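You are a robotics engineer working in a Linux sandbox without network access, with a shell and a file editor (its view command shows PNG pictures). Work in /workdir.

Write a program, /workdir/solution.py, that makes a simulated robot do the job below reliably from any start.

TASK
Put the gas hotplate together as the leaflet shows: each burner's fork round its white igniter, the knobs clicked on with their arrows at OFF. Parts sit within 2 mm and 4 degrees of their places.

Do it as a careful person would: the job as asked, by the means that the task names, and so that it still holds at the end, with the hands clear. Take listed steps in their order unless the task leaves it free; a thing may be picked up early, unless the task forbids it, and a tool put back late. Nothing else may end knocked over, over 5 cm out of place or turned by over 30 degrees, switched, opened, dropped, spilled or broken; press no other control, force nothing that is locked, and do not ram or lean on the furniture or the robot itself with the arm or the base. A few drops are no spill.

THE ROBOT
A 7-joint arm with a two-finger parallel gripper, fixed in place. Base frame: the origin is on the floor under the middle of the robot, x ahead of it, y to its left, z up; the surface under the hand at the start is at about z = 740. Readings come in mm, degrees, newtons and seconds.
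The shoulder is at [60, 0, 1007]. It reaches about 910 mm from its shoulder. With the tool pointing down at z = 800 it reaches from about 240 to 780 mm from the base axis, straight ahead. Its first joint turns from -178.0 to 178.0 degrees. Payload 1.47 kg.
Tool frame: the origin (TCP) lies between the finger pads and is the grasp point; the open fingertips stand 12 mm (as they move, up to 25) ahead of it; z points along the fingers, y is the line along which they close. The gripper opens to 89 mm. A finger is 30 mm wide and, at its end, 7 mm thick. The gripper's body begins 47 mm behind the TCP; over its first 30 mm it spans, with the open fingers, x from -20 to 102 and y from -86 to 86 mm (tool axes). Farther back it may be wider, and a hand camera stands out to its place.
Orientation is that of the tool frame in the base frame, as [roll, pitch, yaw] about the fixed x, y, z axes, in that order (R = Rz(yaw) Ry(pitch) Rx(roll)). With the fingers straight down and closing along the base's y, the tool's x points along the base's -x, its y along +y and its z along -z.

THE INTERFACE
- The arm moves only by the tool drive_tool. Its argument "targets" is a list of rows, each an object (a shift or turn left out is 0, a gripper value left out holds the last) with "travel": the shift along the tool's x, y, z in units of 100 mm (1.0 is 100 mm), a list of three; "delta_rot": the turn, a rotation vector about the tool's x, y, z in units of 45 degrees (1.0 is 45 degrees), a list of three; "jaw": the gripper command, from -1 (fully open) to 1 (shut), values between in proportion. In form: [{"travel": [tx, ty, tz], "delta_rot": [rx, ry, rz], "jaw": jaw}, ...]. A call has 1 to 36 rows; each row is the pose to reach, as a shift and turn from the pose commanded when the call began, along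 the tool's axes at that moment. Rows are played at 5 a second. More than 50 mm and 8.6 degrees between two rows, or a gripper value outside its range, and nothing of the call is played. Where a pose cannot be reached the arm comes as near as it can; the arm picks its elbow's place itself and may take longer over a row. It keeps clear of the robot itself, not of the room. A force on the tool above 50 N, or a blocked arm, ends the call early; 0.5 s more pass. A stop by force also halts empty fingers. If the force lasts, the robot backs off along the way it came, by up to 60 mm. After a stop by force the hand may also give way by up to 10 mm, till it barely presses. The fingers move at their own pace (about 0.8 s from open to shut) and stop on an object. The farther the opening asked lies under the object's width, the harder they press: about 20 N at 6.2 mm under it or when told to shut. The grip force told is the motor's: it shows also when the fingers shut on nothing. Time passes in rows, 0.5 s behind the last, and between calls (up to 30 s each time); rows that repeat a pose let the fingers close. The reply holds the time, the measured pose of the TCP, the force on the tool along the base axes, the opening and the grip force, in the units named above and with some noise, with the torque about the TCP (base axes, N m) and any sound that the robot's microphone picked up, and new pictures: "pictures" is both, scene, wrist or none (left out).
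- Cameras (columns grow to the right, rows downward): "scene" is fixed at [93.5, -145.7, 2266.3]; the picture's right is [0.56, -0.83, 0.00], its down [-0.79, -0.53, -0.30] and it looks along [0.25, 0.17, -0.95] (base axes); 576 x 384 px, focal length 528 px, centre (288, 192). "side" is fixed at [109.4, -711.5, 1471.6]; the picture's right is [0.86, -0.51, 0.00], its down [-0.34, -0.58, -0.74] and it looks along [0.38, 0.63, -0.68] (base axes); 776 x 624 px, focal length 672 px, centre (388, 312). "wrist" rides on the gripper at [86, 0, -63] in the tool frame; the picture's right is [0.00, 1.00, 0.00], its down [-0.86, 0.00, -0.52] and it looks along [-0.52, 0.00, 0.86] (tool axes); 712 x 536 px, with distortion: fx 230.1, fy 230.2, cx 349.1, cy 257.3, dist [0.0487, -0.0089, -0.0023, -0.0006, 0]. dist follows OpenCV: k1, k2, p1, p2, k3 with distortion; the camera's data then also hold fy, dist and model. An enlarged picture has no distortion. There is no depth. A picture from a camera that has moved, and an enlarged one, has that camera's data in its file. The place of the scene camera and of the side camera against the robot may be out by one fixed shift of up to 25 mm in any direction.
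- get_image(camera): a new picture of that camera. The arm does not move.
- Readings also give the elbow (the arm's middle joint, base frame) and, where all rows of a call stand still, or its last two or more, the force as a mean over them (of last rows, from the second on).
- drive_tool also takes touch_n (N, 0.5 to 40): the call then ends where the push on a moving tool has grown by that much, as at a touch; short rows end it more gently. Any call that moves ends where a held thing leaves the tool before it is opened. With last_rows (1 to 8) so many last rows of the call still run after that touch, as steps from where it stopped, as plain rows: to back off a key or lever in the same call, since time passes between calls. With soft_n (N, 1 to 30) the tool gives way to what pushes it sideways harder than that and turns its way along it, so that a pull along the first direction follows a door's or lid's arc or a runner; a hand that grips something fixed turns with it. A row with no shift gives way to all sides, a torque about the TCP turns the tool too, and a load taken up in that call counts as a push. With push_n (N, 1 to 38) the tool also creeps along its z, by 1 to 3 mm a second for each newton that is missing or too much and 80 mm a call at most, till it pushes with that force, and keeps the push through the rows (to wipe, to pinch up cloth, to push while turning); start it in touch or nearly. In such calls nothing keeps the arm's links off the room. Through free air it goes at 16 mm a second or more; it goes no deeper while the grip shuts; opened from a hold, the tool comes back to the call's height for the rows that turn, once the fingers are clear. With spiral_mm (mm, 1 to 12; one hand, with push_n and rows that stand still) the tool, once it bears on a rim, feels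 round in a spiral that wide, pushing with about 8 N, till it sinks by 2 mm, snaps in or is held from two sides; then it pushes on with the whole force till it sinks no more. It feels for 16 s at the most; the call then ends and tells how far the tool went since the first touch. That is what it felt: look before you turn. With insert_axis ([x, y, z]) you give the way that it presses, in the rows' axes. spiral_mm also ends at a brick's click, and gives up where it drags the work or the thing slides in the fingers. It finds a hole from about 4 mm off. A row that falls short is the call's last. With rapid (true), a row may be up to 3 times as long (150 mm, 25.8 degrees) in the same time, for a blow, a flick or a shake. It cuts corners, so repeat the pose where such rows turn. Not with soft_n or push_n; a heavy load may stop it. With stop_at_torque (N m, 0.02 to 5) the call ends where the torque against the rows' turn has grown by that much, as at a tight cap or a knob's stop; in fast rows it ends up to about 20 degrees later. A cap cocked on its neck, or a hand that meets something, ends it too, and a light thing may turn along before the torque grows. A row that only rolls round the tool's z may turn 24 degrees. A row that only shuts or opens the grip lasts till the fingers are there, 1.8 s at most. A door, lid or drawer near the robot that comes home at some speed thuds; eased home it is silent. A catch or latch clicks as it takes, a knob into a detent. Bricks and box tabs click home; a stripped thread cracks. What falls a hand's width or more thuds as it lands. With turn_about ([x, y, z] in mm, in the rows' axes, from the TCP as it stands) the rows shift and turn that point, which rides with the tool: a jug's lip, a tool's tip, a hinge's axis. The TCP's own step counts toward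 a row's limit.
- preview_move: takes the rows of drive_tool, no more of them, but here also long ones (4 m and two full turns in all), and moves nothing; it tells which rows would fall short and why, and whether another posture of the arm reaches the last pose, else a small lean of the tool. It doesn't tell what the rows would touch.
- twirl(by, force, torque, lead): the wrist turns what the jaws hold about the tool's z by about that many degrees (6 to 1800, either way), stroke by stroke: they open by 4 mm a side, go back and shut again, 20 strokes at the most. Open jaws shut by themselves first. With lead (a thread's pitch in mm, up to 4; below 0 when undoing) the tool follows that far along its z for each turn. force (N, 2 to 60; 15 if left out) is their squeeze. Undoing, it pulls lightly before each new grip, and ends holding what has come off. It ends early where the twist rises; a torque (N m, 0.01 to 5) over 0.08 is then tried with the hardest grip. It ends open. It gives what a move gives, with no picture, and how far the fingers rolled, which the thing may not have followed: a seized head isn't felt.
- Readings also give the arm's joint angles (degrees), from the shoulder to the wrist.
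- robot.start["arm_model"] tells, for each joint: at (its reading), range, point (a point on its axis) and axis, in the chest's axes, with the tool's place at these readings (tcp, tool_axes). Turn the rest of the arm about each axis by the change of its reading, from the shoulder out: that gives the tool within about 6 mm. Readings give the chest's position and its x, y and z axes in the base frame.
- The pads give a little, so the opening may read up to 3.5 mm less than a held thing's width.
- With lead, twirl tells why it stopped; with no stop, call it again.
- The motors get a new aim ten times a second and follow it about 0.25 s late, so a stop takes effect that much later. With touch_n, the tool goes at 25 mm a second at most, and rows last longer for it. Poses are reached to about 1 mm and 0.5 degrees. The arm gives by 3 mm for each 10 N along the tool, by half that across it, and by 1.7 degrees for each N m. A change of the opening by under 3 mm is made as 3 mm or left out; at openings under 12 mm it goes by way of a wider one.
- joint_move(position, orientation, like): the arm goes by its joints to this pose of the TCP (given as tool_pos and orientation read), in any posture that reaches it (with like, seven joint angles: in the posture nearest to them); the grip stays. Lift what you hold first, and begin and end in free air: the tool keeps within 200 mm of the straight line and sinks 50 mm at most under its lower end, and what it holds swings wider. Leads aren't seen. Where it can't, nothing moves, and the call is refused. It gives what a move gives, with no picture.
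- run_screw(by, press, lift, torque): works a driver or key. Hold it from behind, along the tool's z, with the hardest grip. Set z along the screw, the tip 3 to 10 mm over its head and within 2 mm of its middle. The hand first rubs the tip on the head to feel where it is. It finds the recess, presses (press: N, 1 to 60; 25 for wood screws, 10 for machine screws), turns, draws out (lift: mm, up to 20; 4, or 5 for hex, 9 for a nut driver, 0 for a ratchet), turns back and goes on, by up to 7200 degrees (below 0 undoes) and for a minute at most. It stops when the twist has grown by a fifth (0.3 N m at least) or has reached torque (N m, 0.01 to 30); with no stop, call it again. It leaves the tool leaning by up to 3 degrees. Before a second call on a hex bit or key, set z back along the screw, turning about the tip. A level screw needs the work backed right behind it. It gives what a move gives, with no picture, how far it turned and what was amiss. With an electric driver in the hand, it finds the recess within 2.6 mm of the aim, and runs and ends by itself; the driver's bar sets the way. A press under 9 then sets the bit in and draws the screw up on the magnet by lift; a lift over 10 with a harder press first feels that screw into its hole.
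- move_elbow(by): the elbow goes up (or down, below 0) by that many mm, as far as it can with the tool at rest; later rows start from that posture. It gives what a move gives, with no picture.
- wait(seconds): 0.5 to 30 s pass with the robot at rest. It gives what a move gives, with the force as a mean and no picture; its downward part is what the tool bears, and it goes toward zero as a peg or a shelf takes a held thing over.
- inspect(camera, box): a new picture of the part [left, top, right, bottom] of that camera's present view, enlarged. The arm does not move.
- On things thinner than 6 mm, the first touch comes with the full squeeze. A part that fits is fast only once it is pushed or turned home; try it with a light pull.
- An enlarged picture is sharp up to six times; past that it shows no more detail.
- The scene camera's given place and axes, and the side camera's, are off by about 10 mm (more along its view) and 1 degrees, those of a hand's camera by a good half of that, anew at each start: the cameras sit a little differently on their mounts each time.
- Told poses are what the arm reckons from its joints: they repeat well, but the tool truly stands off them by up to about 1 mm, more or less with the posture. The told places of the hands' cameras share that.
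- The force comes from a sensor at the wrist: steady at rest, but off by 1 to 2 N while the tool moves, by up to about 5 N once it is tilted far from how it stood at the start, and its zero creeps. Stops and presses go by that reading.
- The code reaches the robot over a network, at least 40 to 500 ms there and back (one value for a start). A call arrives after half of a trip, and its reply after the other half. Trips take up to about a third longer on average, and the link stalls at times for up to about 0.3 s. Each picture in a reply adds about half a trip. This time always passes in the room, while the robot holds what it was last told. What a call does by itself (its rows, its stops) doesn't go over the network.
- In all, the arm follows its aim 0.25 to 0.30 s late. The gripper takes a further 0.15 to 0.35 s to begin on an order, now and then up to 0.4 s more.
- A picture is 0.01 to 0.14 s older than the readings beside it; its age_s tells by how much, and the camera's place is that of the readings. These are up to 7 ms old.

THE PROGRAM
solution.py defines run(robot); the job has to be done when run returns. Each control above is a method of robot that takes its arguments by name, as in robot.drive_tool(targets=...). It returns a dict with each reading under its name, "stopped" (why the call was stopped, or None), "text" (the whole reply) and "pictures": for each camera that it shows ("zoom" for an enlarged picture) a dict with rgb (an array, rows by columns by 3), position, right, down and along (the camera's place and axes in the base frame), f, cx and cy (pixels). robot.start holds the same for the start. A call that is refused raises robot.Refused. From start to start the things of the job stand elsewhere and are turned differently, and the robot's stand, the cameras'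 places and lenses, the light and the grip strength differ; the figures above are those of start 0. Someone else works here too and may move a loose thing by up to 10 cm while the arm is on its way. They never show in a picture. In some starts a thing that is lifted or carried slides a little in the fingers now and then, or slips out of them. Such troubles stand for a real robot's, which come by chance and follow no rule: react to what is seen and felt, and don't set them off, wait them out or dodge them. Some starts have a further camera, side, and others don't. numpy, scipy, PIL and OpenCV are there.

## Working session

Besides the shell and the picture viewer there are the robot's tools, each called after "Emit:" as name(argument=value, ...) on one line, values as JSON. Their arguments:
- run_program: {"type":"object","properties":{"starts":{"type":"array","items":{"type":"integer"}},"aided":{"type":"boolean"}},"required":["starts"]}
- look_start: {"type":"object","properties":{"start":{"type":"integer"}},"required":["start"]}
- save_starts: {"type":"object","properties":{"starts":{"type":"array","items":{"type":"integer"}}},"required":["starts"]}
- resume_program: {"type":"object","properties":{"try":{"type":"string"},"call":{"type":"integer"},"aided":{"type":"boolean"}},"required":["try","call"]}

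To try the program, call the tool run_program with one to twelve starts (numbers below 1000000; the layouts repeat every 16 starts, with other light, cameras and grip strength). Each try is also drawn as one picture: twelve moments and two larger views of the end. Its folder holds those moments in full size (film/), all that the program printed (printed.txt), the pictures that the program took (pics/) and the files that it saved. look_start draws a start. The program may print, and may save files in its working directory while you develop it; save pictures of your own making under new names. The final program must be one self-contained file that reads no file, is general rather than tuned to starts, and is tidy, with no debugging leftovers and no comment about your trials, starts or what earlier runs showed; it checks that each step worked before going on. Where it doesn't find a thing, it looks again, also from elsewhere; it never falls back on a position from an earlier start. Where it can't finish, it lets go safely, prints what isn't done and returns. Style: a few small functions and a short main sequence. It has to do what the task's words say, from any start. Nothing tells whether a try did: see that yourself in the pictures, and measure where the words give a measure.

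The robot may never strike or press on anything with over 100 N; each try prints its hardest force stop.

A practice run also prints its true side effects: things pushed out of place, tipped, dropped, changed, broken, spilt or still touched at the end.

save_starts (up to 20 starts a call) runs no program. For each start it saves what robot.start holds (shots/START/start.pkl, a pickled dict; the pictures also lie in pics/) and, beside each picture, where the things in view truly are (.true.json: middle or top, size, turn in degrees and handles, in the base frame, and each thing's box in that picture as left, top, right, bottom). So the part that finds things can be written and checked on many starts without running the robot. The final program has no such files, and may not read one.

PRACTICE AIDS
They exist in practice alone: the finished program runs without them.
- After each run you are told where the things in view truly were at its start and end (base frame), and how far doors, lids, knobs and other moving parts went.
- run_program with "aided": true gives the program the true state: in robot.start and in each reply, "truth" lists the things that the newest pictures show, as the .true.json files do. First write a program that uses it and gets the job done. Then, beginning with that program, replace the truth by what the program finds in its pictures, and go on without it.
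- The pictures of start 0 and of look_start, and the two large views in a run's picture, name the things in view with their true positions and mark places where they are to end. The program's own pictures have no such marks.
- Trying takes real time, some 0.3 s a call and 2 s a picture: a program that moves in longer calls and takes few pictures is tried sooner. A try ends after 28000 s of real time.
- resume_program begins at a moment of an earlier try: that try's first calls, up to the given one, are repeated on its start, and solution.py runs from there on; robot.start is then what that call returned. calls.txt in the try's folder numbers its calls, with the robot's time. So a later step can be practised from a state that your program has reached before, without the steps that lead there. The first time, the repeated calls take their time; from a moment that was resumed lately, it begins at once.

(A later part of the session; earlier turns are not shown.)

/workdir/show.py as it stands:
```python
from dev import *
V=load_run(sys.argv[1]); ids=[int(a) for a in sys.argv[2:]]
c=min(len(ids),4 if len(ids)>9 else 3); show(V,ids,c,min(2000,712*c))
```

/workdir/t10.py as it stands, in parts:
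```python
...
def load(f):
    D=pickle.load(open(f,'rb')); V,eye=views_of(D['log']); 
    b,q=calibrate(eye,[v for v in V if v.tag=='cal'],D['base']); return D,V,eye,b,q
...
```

View /workdir/runs/011_start17/film.png

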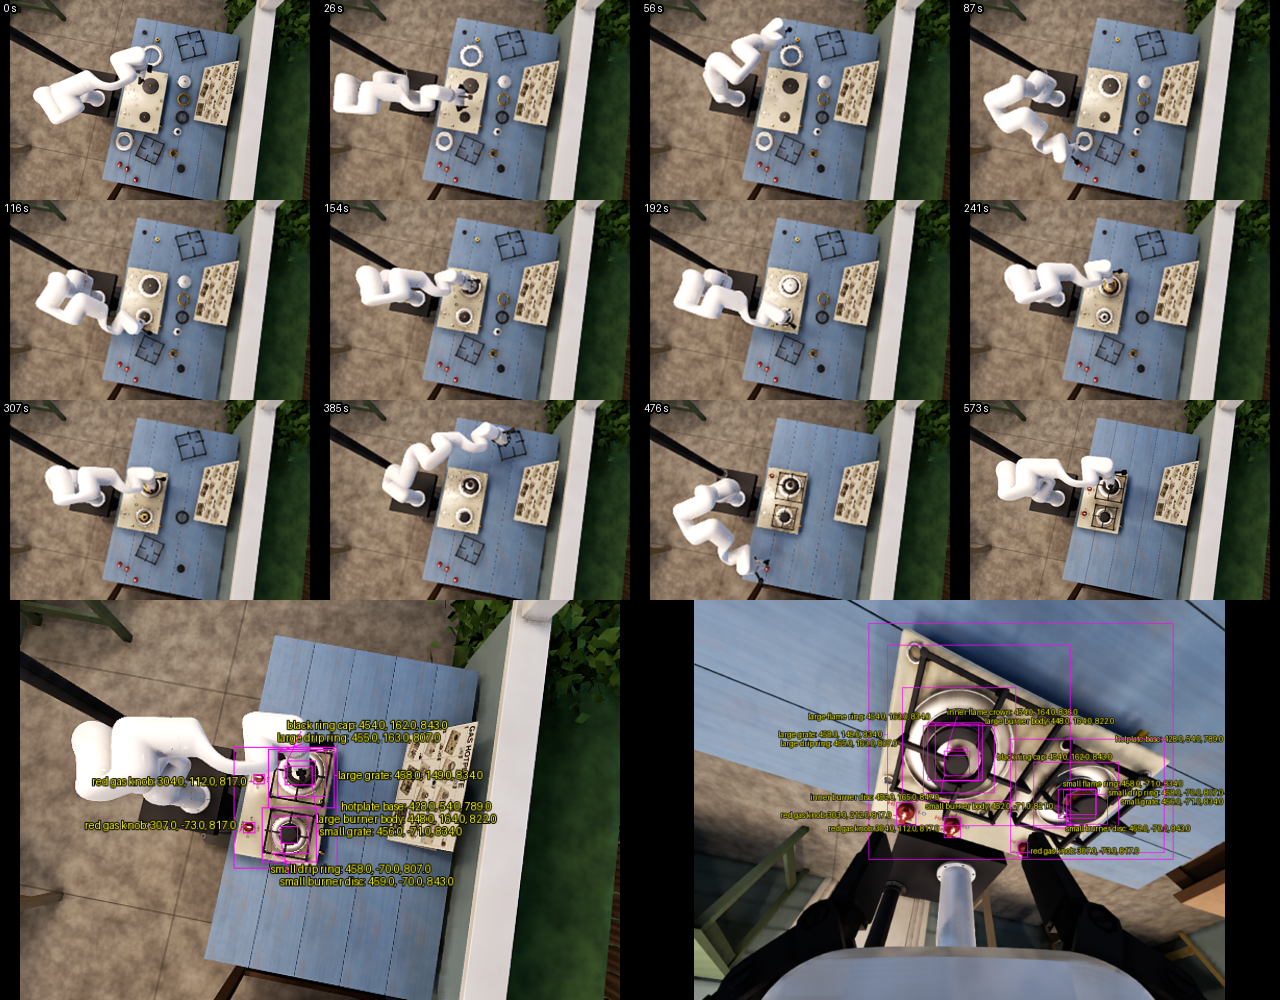

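```bash
cd /workdir && awk '/== large grate/,/== small grate/' runs/011_start17/log.txt | cut -c1-330; echo; awk '/== small grate/,0' runs/011_start17/log.txt | cut -c1-330 | head -48
```

```text
== large grate
  plan tilt 38 roll -18 -> 75 cost 29
   . travel 26  19 ok [651.2, 529.5, 883.3] e [ 1.2 -0.2 -0.6] F [0.1, -0.2, -0.4] T [0.04, 0.02, 0.01] w 18.2 J [ 64  55 -31  72  18  24  15]   t 384.8
  measure #53 q0.32 d[ 1.4 -0.3 -0.1  0.   0.   1.2] [701.4 552.3 739.6]
   . pick_up 2  None ok [653.0, 528.7, 845.8] e [ 1.1 -0.3  0. ] F [0.4, -0.3, 0.0] T [0.05, 0.08, 0.04] w 18.2 J [ 62  58 -28  72  18  19  13]   t 386.0
   . pick_up 8 {'touch_n': 5} None ok [652.3, 529.4, 823.4] e [ 0.4  0.4 -0.4] F [0.5, -0.4, -0.6] T [0.07, 0.06, 0.05] w 18.2 J [ 62  60 -27  72  19  17  14]   t 388.2
   . pick_up 3  0 ok [652.0, 529.2, 823.2] e [ 0.   0.1 -0.5] F [-0.5, 1.1, -0.2] T [0.03, 0.06, 0.04] w 6.8 J [ 62  60 -27  72  19  17  13]   t 389.8
   . travel 23  None NO [458.3, 105.2, 901.4] e [ 2.3 -4.8  2.1] F [-0.2, -6.4, -0.6] T [-0.03, 0.11, 0.13] w 6.8 J [ -22   -4   19  137   47   59 -123]   t 395.0
!! travel the arm was held up on its way (out of reach)
!! set_down the arm was held up on its way (out of reach)
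   . let_go 3  14 ok [458.3, 105.2, 901.4] e [0. 0. 0.] F [0.5, -0.1, -0.4] T [0.02, 0.08, 0.06] w 13.7 J [ -22   -4   19  137   47   59 -123]   t 397.4
   . let_go 6  None NO [457.2, 109.5, 959.3] e [-1.1  4.3 -2.1] F [0.3, 0.1, -0.6] T [0.01, 0.06, 0.03] w 13.7 J [ -22  -10   18  134   45   68 -118]   t 399.2
== small grate

== small grate
  plan tilt 0 roll 17 -> 10 cost 1
   . travel 23  19 ok [582.7, -308.8, 877.3] e [-1.   0.1 -2.7] F [0.3, -0.2, -0.3] T [0.02, 0.05, 0.0] w 18.6 J [-34  32   4  89  -2  60 -15]   t 404.8
  measure #54 q0.35 d[-1.3  0.5 -0.  -0.   0.   0.5] [ 539.2 -299.1  739.7]
   . pick_up 2  None ok [581.3, -309.6, 840.8] e [-1.6  0.1 -1.2] F [0.3, -0.4, 0.1] T [0.04, 0.03, 0.0] w 18.6 J [-34  34   4  91  -2  55 -16]   t 406.0
   . pick_up 8 {'touch_n': 5} None ok [582.2, -310.0, 818.5] e [-0.7 -0.3 -1.5] F [0.1, -0.1, -0.2] T [0.0, 0.02, 0.01] w 18.6 J [-34  36   4  92  -2  53 -16]   t 408.2
   . pick_up 3  0 ok [582.3, -310.0, 818.7] e [-0.4 -0.3 -0.9] F [0.2, -0.2, 0.1] T [0.03, 0.11, 0.01] w 6.8 J [-34  36   3  92  -2  53 -16]   t 410.0
   . travel 18  None ok [503.6, -70.2, 893.9] e [ 0.5  0.1 -0.7] F [-0.2, -0.4, -5.4] T [0.06, -0.25, 0.0] w 6.8 J [-21   2  12 128   0  51 -10]   t 414.2
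  load #55 q0.63 d[-2.6  0.3  1.7 -0.3  0.4 -0.1]
   . set_down 1  None ok [506.1, -69.8, 890.7] e [ 0.2  0.3 -0.6] F [0.2, 0.1, -5.5] T [-0.01, -0.2, 0.01] w 6.8 J [-21   2  12 127   0  51  -9]   t 415.2
   . set_down 7 {'touch_n': 4} None NO [505.6, -70.2, 883.3] e [-0.3 -0.1  6. ] F [0.2, -0.1, -5.4] T [0.01, -0.21, 0.02] w 6.8 J [-21   3  12 128   0  50  -9] stopped in row 6: the force on the tool changed by as much as was asked; the commanded pose now lies on the row's line, as far along as the tool got {'stopped in row 6': 
   . set_down 2  None ok [506.4, -69.3, 896.3] e [ 0.5  0.8 -0. ] F [0.1, -0.1, -5.5] T [0.02, -0.23, 0.0] w 6.8 J [-21   2  12 126   0  53 -10]   t 418.0
  load #56 q0.72 d[-0.1  0.2  0.1  0.1 -0.1 -0. ]
   . set_down 1  None ok [506.3, -69.4, 890.7] e [ 0.4  0.5 -0.7] F [0.3, -0.2, -5.5] T [0.02, -0.2, 0.0] w 6.8 J [-21   3  12 127   0  51 -10]   t 418.9
   . set_down 7 {'touch_n': 4} None NO [505.5, -69.6, 883.5] e [-0.4  0.3  6.1] F [-0.3, -0.2, -5.4] T [0.01, -0.22, -0.01] w 6.8 J [-21   3  12 127  -1  50  -9] stopped in row 6: the force on the tool changed by as much as was asked; the commanded pose now lies on the row's line, as far along as the tool got {'stopped in row 6'
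   . set_down 2  None ok [507.1, -70.6, 896.7] e [ 1.2 -0.7  0.3] F [0.2, -0.2, -5.5] T [0.03, -0.21, 0.0] w 6.8 J [-21   2  12 126   0  52 -10]   t 421.8
  load #57 q0.68 d[-0.   0.2 -0.   0.1  0.4  0. ]
   . set_down 1  None ok [506.1, -69.8, 891.0] e [-0.  -0.1 -0.4] F [-0.1, -0.1, -5.5] T [0.01, -0.27, 0.0] w 6.8 J [-21   3  12 127   0  51  -9]   t 422.7
   . set_down 7 {'touch_n': 4} None NO [505.8, -70.1, 883.5] e [-0.3 -0.4  6.1] F [0.1, -0.1, -5.2] T [0.01, -0.22, 0.0] w 6.8 J [-21   3  12 128  -1  50  -9] stopped in row 6: the force on the tool changed by as much as was asked; the commanded pose now lies on the row's line, as far along as the tool got {'stopped in row 6': "
   . set_down 2  None ok [507.0, -69.1, 896.4] e [0.9 0.6 0. ] F [0.2, 0.0, -5.4] T [0.0, -0.21, 0.0] w 6.8 J [-20   2  12 126  -1  52  -9]   t 425.5
!! set_down the small grate does not go on to its seat
   . let_go 3  14 ok [506.8, -69.3, 896.3] e [ 0.5  0.2 -0.1] F [0.1, 0.0, -0.2] T [-0.01, 0.01, 0.01] w 13.7 J [-20   2  12 126  -1  52  -9]   t 427.0
   . let_go 6  None ok [506.9, -69.1, 956.6] e [0.4 0.4 0.2] F [0.5, 0.1, -0.2] T [-0.02, 0.06, 0.0] w 13.7 J [-20  -2  11 121   0  62 -10]   t 428.8
== red gas knob
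   . travel 19  89 ok [431.3, -472.1, 846.8] e [-0.6 -0.1  1.3] F [0.2, -0.1, 0.0] T [0.03, 0.03, -0.01] w 88.9 J [-42  22 -10 118  10  17  -8]   t 434.2
  measure #58 q0.93 d[ -3.8  -2.5   0.   -0.   -0.  -32.5] [ 477.2 -532.4  739.8]
  plan tilt 0 roll 1 -> 140 cost 30
   . travel 7  24 ok [476.3, -531.5, 839.8] e [-0.9  0.9  0.1] F [0.1, -0.2, 0.0] T [0.02, 0.0, 0.0] w 23.6 J [-46  50 -10  66   8  66  -5]   t 438.8
  measure #59 q0.84 d[-0.5 -0.3  0.  -0.  -0.  -0.4] [ 477.  -533.   739.8]
   . pick_up 2  None ok [476.7, -533.6, 802.9] e [-0.3 -0.6  1.2] F [0.2, -0.2, 0.2] T [0.01, 0.01, 0.0] w 23.6 J [-46  52 -10  67   9  62  -6]   t 439.9
   . pick_up 8 {'touch_n': 5} None ok [476.3, -533.3, 780.0] e [-0.7 -0.3  0.3] F [0.2, 0.2, 0.1] T [-0.03, 0.02, 0.01] w 23.6 J [-46  54 -10  68   9  59  -5]   t 442.1
   . pick_up 3  0 ok [476.3, -533.3, 780.2] e [-0.5 -0.2  0.4] F [0.2, 0.0, 0.1] T [-0.01, 0.03, 0.01] w 12.2 J [-46  54 -10  68   9  59  -5]   t 443.9
   . travel 34  None ok [303.7, 213.4, 864.2] e [-0.2  0.2 -1.1] F [0.5, 0.5, -0.2] T [-0.07, 0.06, 0.01] w 12.2 J [  11  -22   31  154   16   46 -152]   t 451.3
  load #60 q0.90 d[-1.1  1.  -0.2 -0.3 -0.2 -0.2]
   . set_down 1  None ok [302.6, 212.8, 859.3] e [-0.3  0.5 -0.8] F [0.1, 0.2, -0.1] T [-0.04, 0.01, 0.01] w 12.2 J [  11  -22   32  155   16   45 -151]   t 452.3
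   . set_down 10 {'touch_n': 4} None NO [303.0, 212.3, 844.9] e [ 0.1 -0.   4.8] F [-0.1, 0.1, 0.6] T [-0.01, 0.0, 0.01] w 12.2 J [  10  -19   32  156   15   42 -150] stopped in row 10: the force on the tool changed by as much as was asked; the commanded pose now lies on the row's line, as far along as the tool got {'stopped in 
   . press_home 6 {'push_n': 10} None ok [303.2, 212.7, 844.7] e [ 0.2  0.4 -0.2] F [-3.6, -2.6, 10.1] T [-0.08, 0.13, 0.01] w 12.2 J [  10  -19   32  156   15   42 -150]   t 456.5
   . press_home 6 {'push_n': 20} None ok [303.2, 212.7, 844.6] e [ 0.1  0.3 -0.2] F [-8.0, -3.4, 20.0] T [-0.11, 0.24, 0.01] w 12.2 J [  10  -19   32  156   15   42 -150]   t 458.3
   . press_home 6 {'push_n': 30} None ok [303.2, 212.6, 842.1] e [ 0.1  0.1 -2.7] F [-10.8, -8.9, 28.7] T [-0.12, 0.22, 0.01] w 12.2 J [  10  -18   32  156   15   41 -150]  {'heard': 'snap'} t 460.1
   . press_home 6 {'push_n': 38} None ok [303.2, 212.6, 842.1] e [ 0.1  0.1 -2. ] F [-13.5, -11.5, 36.4] T [-0.11, 0.31, 0.02] w 12.2 J [  11  -18   32  156   15   41 -150]   t 461.9
   . press_home 1  None NO [303.2, 212.6, 842.1] e [  0.    0.  -11.4] F [-2.6, -4.1, 12.6] T [0.0, 0.12, 0.04] w 12.2 J [  11  -19   32  156   15   41 -150]   t 462.7
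  down [-0.3  0.5 -1.   0.3  0.1  0.2]
   . let_go 3  18 ok [303.2, 212.5, 842.2] e [ 0.  -0.1  0.1] F [0.1, 0.0, 0.4] T [0.01, -0.01, 0.01] w 17.9 J [  11  -19   32  156   15   41 -150]   t 465.1
   . let_go 5  None NO [303.4, 212.1, 897.7] e [ 0.2 -0.5 -4.4] F [0.0, 0.3, 0.2] T [-0.06, 0.01, 0.0] w 17.9 J [  12  -26   28  151   15   54 -152]   t 466.7
  measure #61 q0.88 d[-0.3 -0.3  1.  -0.2 -0.  -0.3] [303.9 213.1 802.9]
  seated True [-0.6  0.2  0.   0.1  0.1 -0.1]
== red gas knob
   . travel 36  89 ok [365.3, -422.6, 856.0] e [-1.6 -0.1  1.8] F [0.2, 0.1, -0.1] T [-0.01, 0.03, -0.02] w 88.9 J [-52  10  -2 129   1  26   0]   t 475.7
```

```bash
cd /workdir && python - <<'E'
import json,glob,numpy as np
for s in range(16):
    T={}
    for f in glob.glob(f'shots/{s}/pics/*.true.json'):
        d=json.load(open(f))
        if s==0 and not T: print(type(d), (d if isinstance(d,list) else d.get('things',d))[0] if isinstance(d,list) else list(d.keys()))
        for t in (d if isinstance(d,list) else d['things']):
            T.setdefault(t['name'],set()).add(tuple(t.get('middle',t.get('top'))[:2])+(t.get('turn'),))
    def r(n): 
        return ' '.join('(%d,%d r%d)'%(x,y,np.hypot(x-60,y)) for x,y,_ in T.get(n,[]))
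    print(s,'base',T.get('hotplate base'),'LG',r('large grate'),'SG',r('small grate'))
E
```

```text
<class 'dict'> ['time_s', 'things']Traceback (most recent call last):
  File "<stdin>", line 8, in <module>
TypeError: 'NoneType' object is not subscriptable
```

```bash
cd /workdir && python - <<'E'
import json,glob,numpy as np
d=json.load(open('shots/0/pics/000_scene.true.json'))
for t in d['things'][:3]: print(t)
E
sed -n 1,40p runs/011_start17/calls.txt | cut -c1-200
```

```text
{'name': 'hotplate base', 'centre': [426.0, 122.0, 789.0], 'size': [460.0, 331.0, 97.0], 'yaw': 88.0, 'tilt': 0, 'foot_top_z': [740.0, 837.0], 'box': [186, 121, 372, 285]}
{'name': 'large drip ring', 'centre': [411.0, 509.0, 747.0], 'size': [178.0, 178.0, 14.0], 'yaw': 97.0, 'tilt': 0, 'foot_top_z': [740.0, 754.0], 'box': [143, 112, 202, 167]}
{'name': 'large burner body', 'centre': [750.0, 301.0, 756.0], 'size': [100.0, 112.0, 32.0], 'yaw': 108.0, 'tilt': 0, 'foot_top_z': [740.0, 771.0], 'box': [273, 75, 304, 107]}
1 5.8 s drive_tool
2 5.8 s inspect
3 8.5 s drive_tool
4 8.5 s inspect
5 11.2 s drive_tool
6 11.2 s inspect
7 13.8 s drive_tool
8 13.9 s inspect
9 16.5 s drive_tool
10 16.6 s inspect
11 25.6 s drive_tool
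12 25.7 s inspect
13 30.7 s drive_tool
14 30.8 s inspect
15 34.0 s drive_tool
16 34.0 s inspect
17 37.3 s drive_tool
18 37.3 s inspect
19 40.6 s drive_tool
20 40.6 s inspect
21 44.5 s drive_tool
22 44.5 s inspect
23 55.7 s drive_tool
24 55.8 s inspect
25 56.9 s drive_tool
26 59.1 s drive_tool
27 60.7 s drive_tool
28 64.3 s drive_tool
29 64.3 s inspect
30 65.3 s drive_tool
31 70.3 s drive_tool
32 71.9 s drive_tool
33 71.9 s inspect
34 72.9 s drive_tool
35 78.0 s drive_tool
36 79.6 s drive_tool
37 81.4 s drive_tool
38 81.4 s inspect
39 87.1 s drive_tool
40 87.2 s inspect
```

```bash
cd /workdir && python - <<'E'
import json,glob,numpy as np
for s in range(16):
    T={}
    for f in glob.glob(f'shots/{s}/pics/*.true.json'):
        d=json.load(open(f))
        for t in d['things']:
            T.setdefault(t['name'],set()).add(tuple(t['centre'][:2])+(t.get('yaw'),))
    def r(n): 
        return ' '.join('(%d,%d r%d y%d)'%(x,y,np.hypot(x-60,y),yaw) for x,y,yaw in T.get(n,[]))
    far=sorted([(int(np.hypot(x-60,y)),n) for n in T for x,y,_ in T[n] if 'grate' not in n and 'leaf' not in n])[::-1][:3]
    print(s,'base',r('hotplate base'),'LG',r('large grate'),'SG',r('small grate'),far)
E
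```

```text
0 base (426,122 r385 y88) LG (637,587 r823 y-175) SG (599,-252 r595 y-91) [(780, 'small burner body'), (752, 'large burner body'), (721, 'inner burner disc')]
1 base (428,54 r371 y-89) LG (701,552 r845 y-155) SG (539,-300 r565 y-104) [(828, 'small burner disc'), (717, 'small flame ring'), (686, 'large burner body')]
2 base (419,110 r375 y-89) LG (738,533 r862 y-121) SG (570,-233 r560 y-87) [(755, 'inner flame crown'), (745, 'small flame ring'), (720, 'large burner body')]
3 base (436,80 r384 y-91) LG (648,533 r793 y-65) SG (589,-460 r701 y-98) [(791, 'small flame ring'), (756, 'small burner disc'), (729, 'inner flame crown')]
4 base (439,85 r388 y-91) LG (672,486 r781 y-133) SG (558,-265 r564 y-97) [(769, 'small burner disc'), (766, 'small flame ring'), (755, 'inner flame crown')]
5 base (418,79 r366 y-92) LG (630,487 r749 y118) SG (602,-396 r671 y57) [(822, 'small burner body'), (801, 'small flame ring'), (711, 'inner flame crown')]
6 base (425,22 r365 y-88) LG (634,406 r703 y-175) SG (614,-469 r725 y-1) [(830, 'small burner disc'), (734, 'inner flame crown'), (695, 'large burner body')]
7 base (445,70 r391 y-90) LG (679,541 r822 y68) SG (562,-332 r601 y-84) [(828, 'small flame ring'), (730, 'small burner disc'), (693, 'large burner body')]
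8 base (421,23 r361 y-92) LG (657,398 r717 y96) SG (582,-483 r711 y-90) [(798, 'small flame ring'), (735, 'small burner disc'), (707, 'large burner body')]
9 base (445,70 r391 y-90) LG (734,475 r824 y-98) SG (542,-275 r554 y-87) [(824, 'small flame ring'), (756, 'small burner disc'), (722, 'small burner body')]
10 base (446,70 r392 y-90) LG (698,489 r803 y18) SG (561,-343 r607 y126) [(844, 'small burner disc'), (744, 'small flame ring'), (744, 'inner flame crown')]
11 base (446,-30 r387 y-90) LG (587,426 r677 y10) SG (547,-373 r613 y90) [(851, 'small flame ring'), (761, 'small burner disc'), (687, 'small burner body')]
12 base (428,57 r372 y-87) LG (680,478 r782 y21) SG (625,-292 r635 y-96) [(812, 'small burner disc'), (736, 'small flame ring'), (682, 'inner flame crown')]
13 base (473,37 r414 y-90) LG (706,505 r819 y-74) SG (595,-370 r650 y-106) [(848, 'small burner disc'), (754, 'small flame ring'), (727, 'black ring cap')]
14 base (433,69 r379 y-89) LG (666,525 r801 y-167) SG (560,-300 r583 y-92) [(758, 'inner flame crown'), (743, 'small burner disc'), (723, 'large burner body')]
15 base (433,81 r381 y-90) LG (599,454 r704 y-90) SG (542,-278 r556 y-97) [(797, 'small burner disc'), (793, 'small flame ring'), (721, 'inner burner disc')]
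```

```bash
cd /workdir && sed -e 's/stopped in row \([0-9]*\): the force on the tool changed.* t / TOUCH\1 t /' -e 's/ J \[[^]]*\]//' runs/011_start17/log.txt > /tmp/l.txt; awk '/== large burner body/,/== inner flame crown/' /tmp/l.txt | grep -v 'pick_up\|travel' | cut -c1-200; tail -32 /tmp/l.txt | cut -c1-260
```

```text
== large burner body
  measure #19 q0.98 d[ 0.4  1.   0.2  0.   0.  19.1] [705.  255.5 740. ]
  plan tilt 12 roll 2 -> -12 cost 9
  measure #20 q0.90 d[ 0.1 -0.2  0.2 -0.  -0.   0.1] [704.8 255.4 740.2]
  load #21 q0.76 d[-2.1  0.7 -0.7 -0.3 -0.4 -0.1]
   . set_down 1  None ok [458.0, 164.6, 876.9] e [ 0.2 -0.6 -0.3] F [0.1, -0.5, -1.5] T [0.09, 0.02, 0.01] w 17.5   t 141.9
   . set_down 14 {'touch_n': 4} None NO [457.6, 164.9, 854.7] e [-0.2 -0.3  5.5] F [-0.1, -0.4, 0.1] T [0.04, 0.03, 0.0] w 17.5  TOUCH14 t 145.2
   . set_down 3  None ok [458.3, 165.7, 882.4] e [0.5 0.5 0.2] F [0.2, -0.3, -1.7] T [0.05, 0.02, 0.0] w 17.5   t 146.4
  load #22 q0.84 d[ 0.1  0.   0.5 -0.2 -4.3  0.3]
   . set_down 1  None ok [455.6, 165.0, 876.6] e [-0.5  0.1 -0.7] F [0.5, -0.4, -1.1] T [0.07, 0.1, 0.01] w 17.5   t 147.4
   . set_down 14 {'touch_n': 4} None NO [456.5, 164.7, 863.6] e [ 0.4 -0.2 14.3] F [0.1, -0.2, -1.4] T [0.04, 0.04, 0.0] w 17.5  TOUCH9 t 149.7
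   . set_down 2  None ok [455.9, 165.5, 883.5] e [-0.2  0.6  1.2] F [0.3, -0.4, -1.5] T [0.06, 0.05, 0.0] w 17.5   t 150.7
  load #23 q0.88 d[ 0.1  0.   0.4 -0.3 -3.  -0.1]
   . set_down 1  None ok [455.1, 165.3, 877.8] e [0.3 0.8 0.5] F [0.3, -0.4, -1.4] T [0.06, 0.07, 0.01] w 17.5   t 151.6
   . set_down 15 {'touch_n': 4} None NO [454.4, 164.5, 863.2] e [-0.4 -0.  13.9] F [0.5, -0.3, -1.2] T [0.05, 0.09, 0.01] w 17.5  TOUCH10 t 154.2
   . set_down 2  None ok [454.7, 164.5, 882.1] e [-0.1 -0.  -0.2] F [0.3, -0.1, -1.4] T [0.04, 0.06, -0.01] w 17.5   t 155.2
!! set_down the large burner body does not go on to its seat
   . let_go 3  24 ok [454.9, 164.5, 882.3] e [ 0.1 -0.   0.1] F [0.1, -0.1, 0.0] T [0.03, 0.04, -0.01] w 23.9   t 156.8
   . let_go 5  None ok [455.7, 164.2, 942.9] e [ 0.9 -0.3  0.6] F [0.4, -0.1, 0.3] T [0.04, 0.07, 0.0] w 23.9   t 158.4
== small burner body
  measure #24 q0.97 d[ 1.6  0.1  0.2  0.  -0.   5.8] [ 718.6 -131.5  739.9]
  plan tilt 0 roll 5 -> -19 cost 2
  measure #25 q0.91 d[-0.1 -0.4  0.1 -0.   0.   0.2] [ 718.2 -131.6  740.1]
  load #26 q0.77 d[-1.9  0.4 -0.1 -0.1  1.7  1.3]
   . set_down 1  None ok [461.0, -71.3, 874.2] e [ 0.4 -0.1  0.6] F [0.0, -0.1, -0.6] T [0.03, -0.01, -0.01] w 32.7   t 178.2
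   . set_down 15 {'touch_n': 4} None NO [460.0, -71.5, 859.8] e [-0.6 -0.3 14.2] F [-0.2, -0.6, 0.0] T [0.08, 0.06, 0.01] w 32.7  TOUCH9 t 180.5
   . set_down 2  None ok [461.1, -71.3, 878.6] e [ 0.5 -0.1  0. ] F [0.4, -0.6, -0.5] T [0.09, 0.06, 0.0] w 32.7   t 181.5
  load #27 q0.77 d[-0.1  0.   0.  -0.1  0.1  0.2]
   . set_down 1  None ok [461.7, -71.5, 874.2] e [ 1.  -0.2  0.6] F [0.2, -0.6, -0.5] T [0.09, 0.03, 0.0] w 32.7   t 182.4
   . set_down 15 {'touch_n': 4} None NO [460.6, -71.4, 859.9] e [-0.1 -0.1 14.3] F [-0.1, -0.7, -0.4] T [0.04, 0.04, -0.01] w 32.7  TOUCH10 t 184.9
   . set_down 2  None ok [461.3, -71.3, 879.2] e [ 0.6 -0.   0.6] F [0.1, -0.3, -0.9] T [0.03, 0.02, 0.0] w 32.7   t 185.9
  load #28 q0.93 d[-0.6 -0.   0.5  0.4 -3.8 -1.8]
   . set_down 1  None ok [460.6, -69.7, 874.7] e [0.6 1.1 0.6] F [0.1, -0.3, -0.5] T [0.06, 0.01, 0.0] w 32.7   t 186.8
   . set_down 15 {'touch_n': 4} None NO [459.8, -70.4, 861.0] e [-0.2  0.4 14.9] F [-0.5, -0.5, 0.0] T [0.08, 0.05, 0.0] w 32.3  TOUCH10 t 189.3
   . set_down 2  None ok [460.6, -70.2, 879.4] e [0.6 0.6 0.3] F [1.0, -0.2, -0.8] T [0.03, 0.15, 0.01] w 32.3   t 190.4
!! set_down the small burner body does not go on to its seat
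   . let_go 3  39 ok [460.4, -70.2, 879.3] e [0.2 0.4 0.1] F [0.1, -0.6, 0.2] T [0.1, 0.01, -0.01] w 38.4   t 192.0
   . let_go 6  None ok [460.9, -70.6, 939.8] e [ 0.7 -0.1  0.6] F [0.4, -0.1, 0.2] T [0.02, 0.03, -0.02] w 38.4   t 193.8
== inner flame crown
  load #68 q0.91 d[-0.2  1.1 -0.4 -0.3  0.5  0.3]
   . set_down 1  None ok [308.6, -72.4, 859.9] e [ 0.5 -0.2  0. ] F [0.3, -0.3, 0.3] T [0.04, 0.04, 0.0] w 12.2   t 532.9
   . set_down 11 {'touch_n': 4} None NO [308.3, -72.6, 855.3] e [ 0.2 -0.4 15.4] F [0.3, -0.1, 0.4] T [0.01, 0.08, 0.01] w 12.2  TOUCH4 t 534.4
   . press_home 6 {'push_n': 10} None ok [308.3, -72.7, 855.0] e [ 0.  -0.1 -0.3] F [-5.6, -0.1, 8.7] T [-0.02, 0.34, 0.01] w 12.2   t 536.2
   . press_home 6 {'push_n': 20} None ok [309.0, -72.7, 853.6] e [ 0.7 -0.1 -1.6] F [-8.5, 1.7, 19.7] T [0.1, 0.51, 0.0] w 12.2   t 538.0
   . press_home 6 {'push_n': 30} None ok [308.5, -72.6, 852.8] e [ 0.  0. -2.] F [-13.2, 0.9, 29.6] T [0.05, 0.73, 0.01] w 12.2   t 539.7
   . press_home 6 {'push_n': 38} None NO [306.9, -72.6, 842.5] e [ -1.6   0.  -11.8] F [-1.4, 0.5, 0.1] T [-0.12, -0.22, 0.0] w 12.2 stopped in row 2: the force on the tool passed its limit at 50 N (the readings are from after the stop); the commanded pose is 
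   . press_home 1  None ok [307.0, -72.7, 854.4] e [ 0.1 -0.1  0.5] F [0.3, 0.3, 0.1] T [-0.06, 0.03, 0.01] w 12.2  {'heard': 'pop', 'stops so far': '1, the hardest at 50 N'} t 541.4
   . set_down 2  None ok [308.2, -72.2, 865.5] e [0.1 0.  0.6] F [0.2, 0.3, 0.1] T [-0.06, 0.03, 0.01] w 12.2  {'stops so far': '1, the hardest at 50 N'} t 542.4
  load #69 q0.90 d[-0.7  0.1 -0.7 -0.   0.3 -0.2]
   . set_down 1  None ok [309.4, -72.0, 859.8] e [0.5 0.2 0.6] F [0.4, 0.2, 0.3] T [-0.04, 0.06, 0.01] w 12.2  {'stops so far': '1, the hardest at 50 N'} t 543.4
   . set_down 11 {'touch_n': 4} None NO [309.6, -72.3, 854.6] e [ 0.7 -0.1 15.4] F [0.0, 0.2, 0.0] T [-0.03, 0.03, 0.01] w 12.2  TOUCH5 t 544.9
   . press_home 6 {'push_n': 10} None ok [309.4, -72.6, 854.2] e [-0.2 -0.3 -0.4] F [-4.7, 1.2, 10.2] T [0.0, 0.27, 0.01] w 12.2  {'stops so far': '1, the hardest at 50 N'} t 546.7
   . press_home 6 {'push_n': 20} None ok [308.9, -72.4, 853.4] e [-0.7 -0.  -1.1] F [-9.0, 0.2, 19.9] T [-0.05, 0.48, 0.01] w 12.2  {'stops so far': '1, the hardest at 50 N'} t 548.5
   . press_home 6 {'push_n': 30} None ok [308.6, -72.9, 852.6] e [-0.8 -0.5 -1.6] F [-14.5, 0.8, 31.3] T [0.04, 0.76, 0.01] w 12.2  {'stops so far': '1, the hardest at 50 N'} t 550.2
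   . press_home 6 {'push_n': 38} None NO [307.4, -72.9, 842.2] e [ -1.8  -0.4 -11.6] F [-3.3, -0.7, 2.4] T [-0.13, -0.38, -0.01] w 12.2 stopped in row 2: the force on the tool passed its limit at 50 N (the readings are from after the stop); the commanded pose 
   . press_home 1  None ok [307.0, -71.3, 854.4] e [-0.4  1.6  0.8] F [0.1, 0.3, -0.1] T [-0.05, 0.03, 0.0] w 12.2  {'heard': 'pop', 'stops so far': '2, the hardest at 50 N'} t 551.8
   . set_down 2  None ok [309.6, -71.7, 864.4] e [0.7 0.5 0.2] F [0.0, 0.0, 0.2] T [-0.02, -0.01, 0.0] w 12.2  {'stops so far': '2, the hardest at 50 N'} t 552.8
  load #70 q0.91 d[ 0.1 -0.  -0.4 -0.   1.  -0.1]
   . set_down 1  None ok [309.3, -72.2, 858.7] e [ 0.1 -0.  -0. ] F [0.2, 0.0, 0.1] T [-0.02, 0.03, 0.02] w 12.2  {'stops so far': '2, the hardest at 50 N'} t 553.7
   . set_down 10 {'touch_n': 4} None NO [309.0, -72.3, 853.7] e [-0.2 -0.1 15. ] F [-0.3, 0.0, 0.4] T [-0.01, 0.02, 0.0] w 12.2  TOUCH5 t 555.2
   . press_home 6 {'push_n': 10} None ok [308.9, -72.4, 853.5] e [-0.1 -0.1 -0.2] F [-3.8, 0.9, 8.2] T [0.02, 0.18, 0.0] w 12.2  {'stops so far': '2, the hardest at 50 N'} t 557.0
   . press_home 6 {'push_n': 20} None ok [308.8, -72.6, 852.8] e [-0.2 -0.3 -0.9] F [-8.7, 1.6, 19.3] T [0.05, 0.44, 0.0] w 12.2  {'stops so far': '2, the hardest at 50 N'} t 558.8
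   . press_home 6 {'push_n': 30} None NO [307.2, -72.6, 842.0] e [ -1.7  -0.2 -11.4] F [-18.3, -0.8, 31.5] T [-0.11, 0.02, 0.01] w 12.2  {'heard': 'snap', 'stops so far': '2, the hardest at 50 N'} t 560.6
   . press_home 6 {'push_n': 38} None ok [307.3, -72.6, 842.0] e [0.1 0.  0. ] F [-19.9, 1.1, 38.5] T [-0.07, 0.18, 0.01] w 12.2  {'stops so far': '2, the hardest at 50 N'} t 562.4
   . press_home 1  None NO [307.3, -72.6, 842.0] e [  0.    0.  -11.4] F [-5.6, -3.0, 6.9] T [-0.18, -0.07, 0.02] w 12.2  {'stops so far': '2, the hardest at 50 N'} t 563.2
  down [ 0.5 -1.6  0.3  0.4 -0.1 -0.1]
   . let_go 3  18 ok [307.0, -72.6, 842.2] e [-0.3  0.   0.2] F [0.6, -0.1, 0.8] T [0.01, 0.03, 0.01] w 17.9  {'stops so far': '2, the hardest at 50 N'} t 565.6
   . let_go 6  None ok [309.4, -72.0, 900.0] e [ 2.2  0.6 -2. ] F [0.1, 0.2, 0.4] T [-0.04, 0.01, 0.01] w 17.9  {'stops so far': '2, the hardest at 50 N'} t 567.7
  measure #71 q0.87 d[-0.5  1.8 -0.1 -0.1  0.2 -0.1] [307.7 -72.5 802.9]
  seated True [ 0.   0.1  0.1  0.3  0.1 -0.2]
   . travel 14  89 ok [457.3, 165.7, 1017.2] e [ 2.   1.1 -2.6] F [0.5, 0.0, 0.2] T [-0.01, 0.08, 0.01] w 88.9  {'stops so far': '2, the hardest at 50 N'} t 572.5
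```

```bash
cd /workdir && cat refine.py && python show.py 011 25 26 29 30 33 34 37 38 40 45 46 55
```

```text
"""joint fit of edge-corner offsets and per-view poses"""
from dev import *
import collections
def groups_of(shape):
    # corner key: (radius or max-norm, z, shade, hole)
    c=shape[:,:4]; out=np.cross(shape[:,4],UP)
    side=np.einsum('nkd,nd->nk',c,out)
    keys={}; idx=np.zeros(c.shape[:2],int)
    for i in range(len(c)):
        sig=tuple(np.round(np.r_[side[i],c[i,:,2],shape[i,5,0]],1))
        for k in range(4): idx[i,k]=keys.setdefault((round(side[i,k],1),round(c[i,k,2],1),sig),len(keys))
    return list(keys),idx,out
def refine(name,obs,it=3,show_to=None):
    p=PARTS[name]; shape=p.shape.copy(); keys,idx,out=groups_of(shape); K=len(keys); X=np.zeros((K,2))
    poses=[o[1] for o in obs]
    for reach in (1.5,1.2,1,.8,.7)[:it+2]:
        R=[];O=[];W=[];G=[]
        n=2*K+6*len(obs); pri=np.r_[np.tile([1.,1.],K),np.concatenate([np.maximum(o[2],1e-3) for o in obs])]
        for j,(v,P0,sp) in enumerate(obs):
            P=poses[j]; lens=apply(inv(P),[v.camera[:3,3]]); ac=unit(np.cross(shape[:,0]-lens,shape[:,4])); om=np.einsum('nkd,nd->nk',shape[:,:4],ac).argmax(1)
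            seen=v.shows(v.edges(shape,P)[0]); pts,a,off,w=edge_offsets(shape,v,P,reach)
            g=idx[np.arange(len(shape)),om][seen]; r=np.zeros((len(g),n)); i=np.arange(len(g))
            r[i,2*g]=(ac*out).sum(1)[seen]; r[i,2*g+1]=ac[seen,2]; r[:,2*K+6*j:2*K+6*j+6]=motion_rows(pts,a,P)
            R.append(r);O.append(off);W.append(w);G.append(g)
        R,O,W,G=map(np.concatenate,(R,O,W,G))
        so=np.r_[X.ravel(),np.concatenate([values_of(inv(o[1])@P) for o,P in zip(obs,poses)])]
        st=robust_step(R,O,W,reach/4,pri,so); d=st[:2*K].reshape(K,2); X+=d
        shape[:,:4]+=d[idx][...,:1]*out[:,None]+d[idx][...,1:]*UP
        poses=[P@frames(st[2*K+6*j:2*K+6*j+6]) for j,P in enumerate(poses)]
    res=O-R@st; good=W*(abs(res)<.3)
    print(name,len(obs),'q %.2f'%good.mean(),' '.join('(%.1f,%.1f|%d)->(%.2f,%.2f) n%d q%.1f;'%(k[0],k[1],k[2][-1],k[0]+X[i,0],k[1]+X[i,1],(G==i).sum(),good[G==i].mean()) for i,k in enumerate(keys) if (G==i).sum()>25))
    return shape,poses
def gather(runs):
    obs=collections.defaultdict(list)
    for r in runs:
        for v in load_run(r):
            if v.fit is None or v.part is None or v.fit['n']==len(S.FITTING_EDGES) or v.fit['q']<.25: continue
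            p=v.part; P=v.fit['pose'].copy(); yaw=3 if p.period else 0
            if v.tag=='measure_load': sp=(2,2,2,2,2,yaw)
            else:
                h=(inv(v.base)@P)[2,3]; z=-60 if h<-30 else p.seat[2]
                if abs(h-z)>3 or lean(P)>3: continue
                P=frame(*P[:2,3],v.base[2,3]+z,0,0,heading(P)); sp=(2,2,.15 if z<0 else .5,.1,.1,yaw)
            obs[p.name].append((v,P,np.array(sp,float)))
    return obs
if __name__=='__main__':
    obs=gather(sys.argv[1].split(','))
    import t6
    for t,v in t6.L[:26]:
        x=[x for x in t6.T if x['name']==t][0]; p=PARTS[t]; P=frame(*x['centre'][:2],740,0,0,x['yaw'])@frame(0,6*('body' in t)); sp=np.array([2,2,.15,.1,.1,3 if p.period else 0])
        obs[t].append((v,fit(p.shape,[v],P,sp)[0],sp))
    ims=[]
    for n in obs:
        if len(sys.argv)>2 and not any(a in n for a in sys.argv[2:]): continue
        sh,poses=refine(n,obs[n])
        for j in (0,1): ims.append(overlay(obs[n][j][0],sh,poses[j],gamma=.8))
    cv2.imwrite('v/a.png',sheet(ims,4,2400))
```

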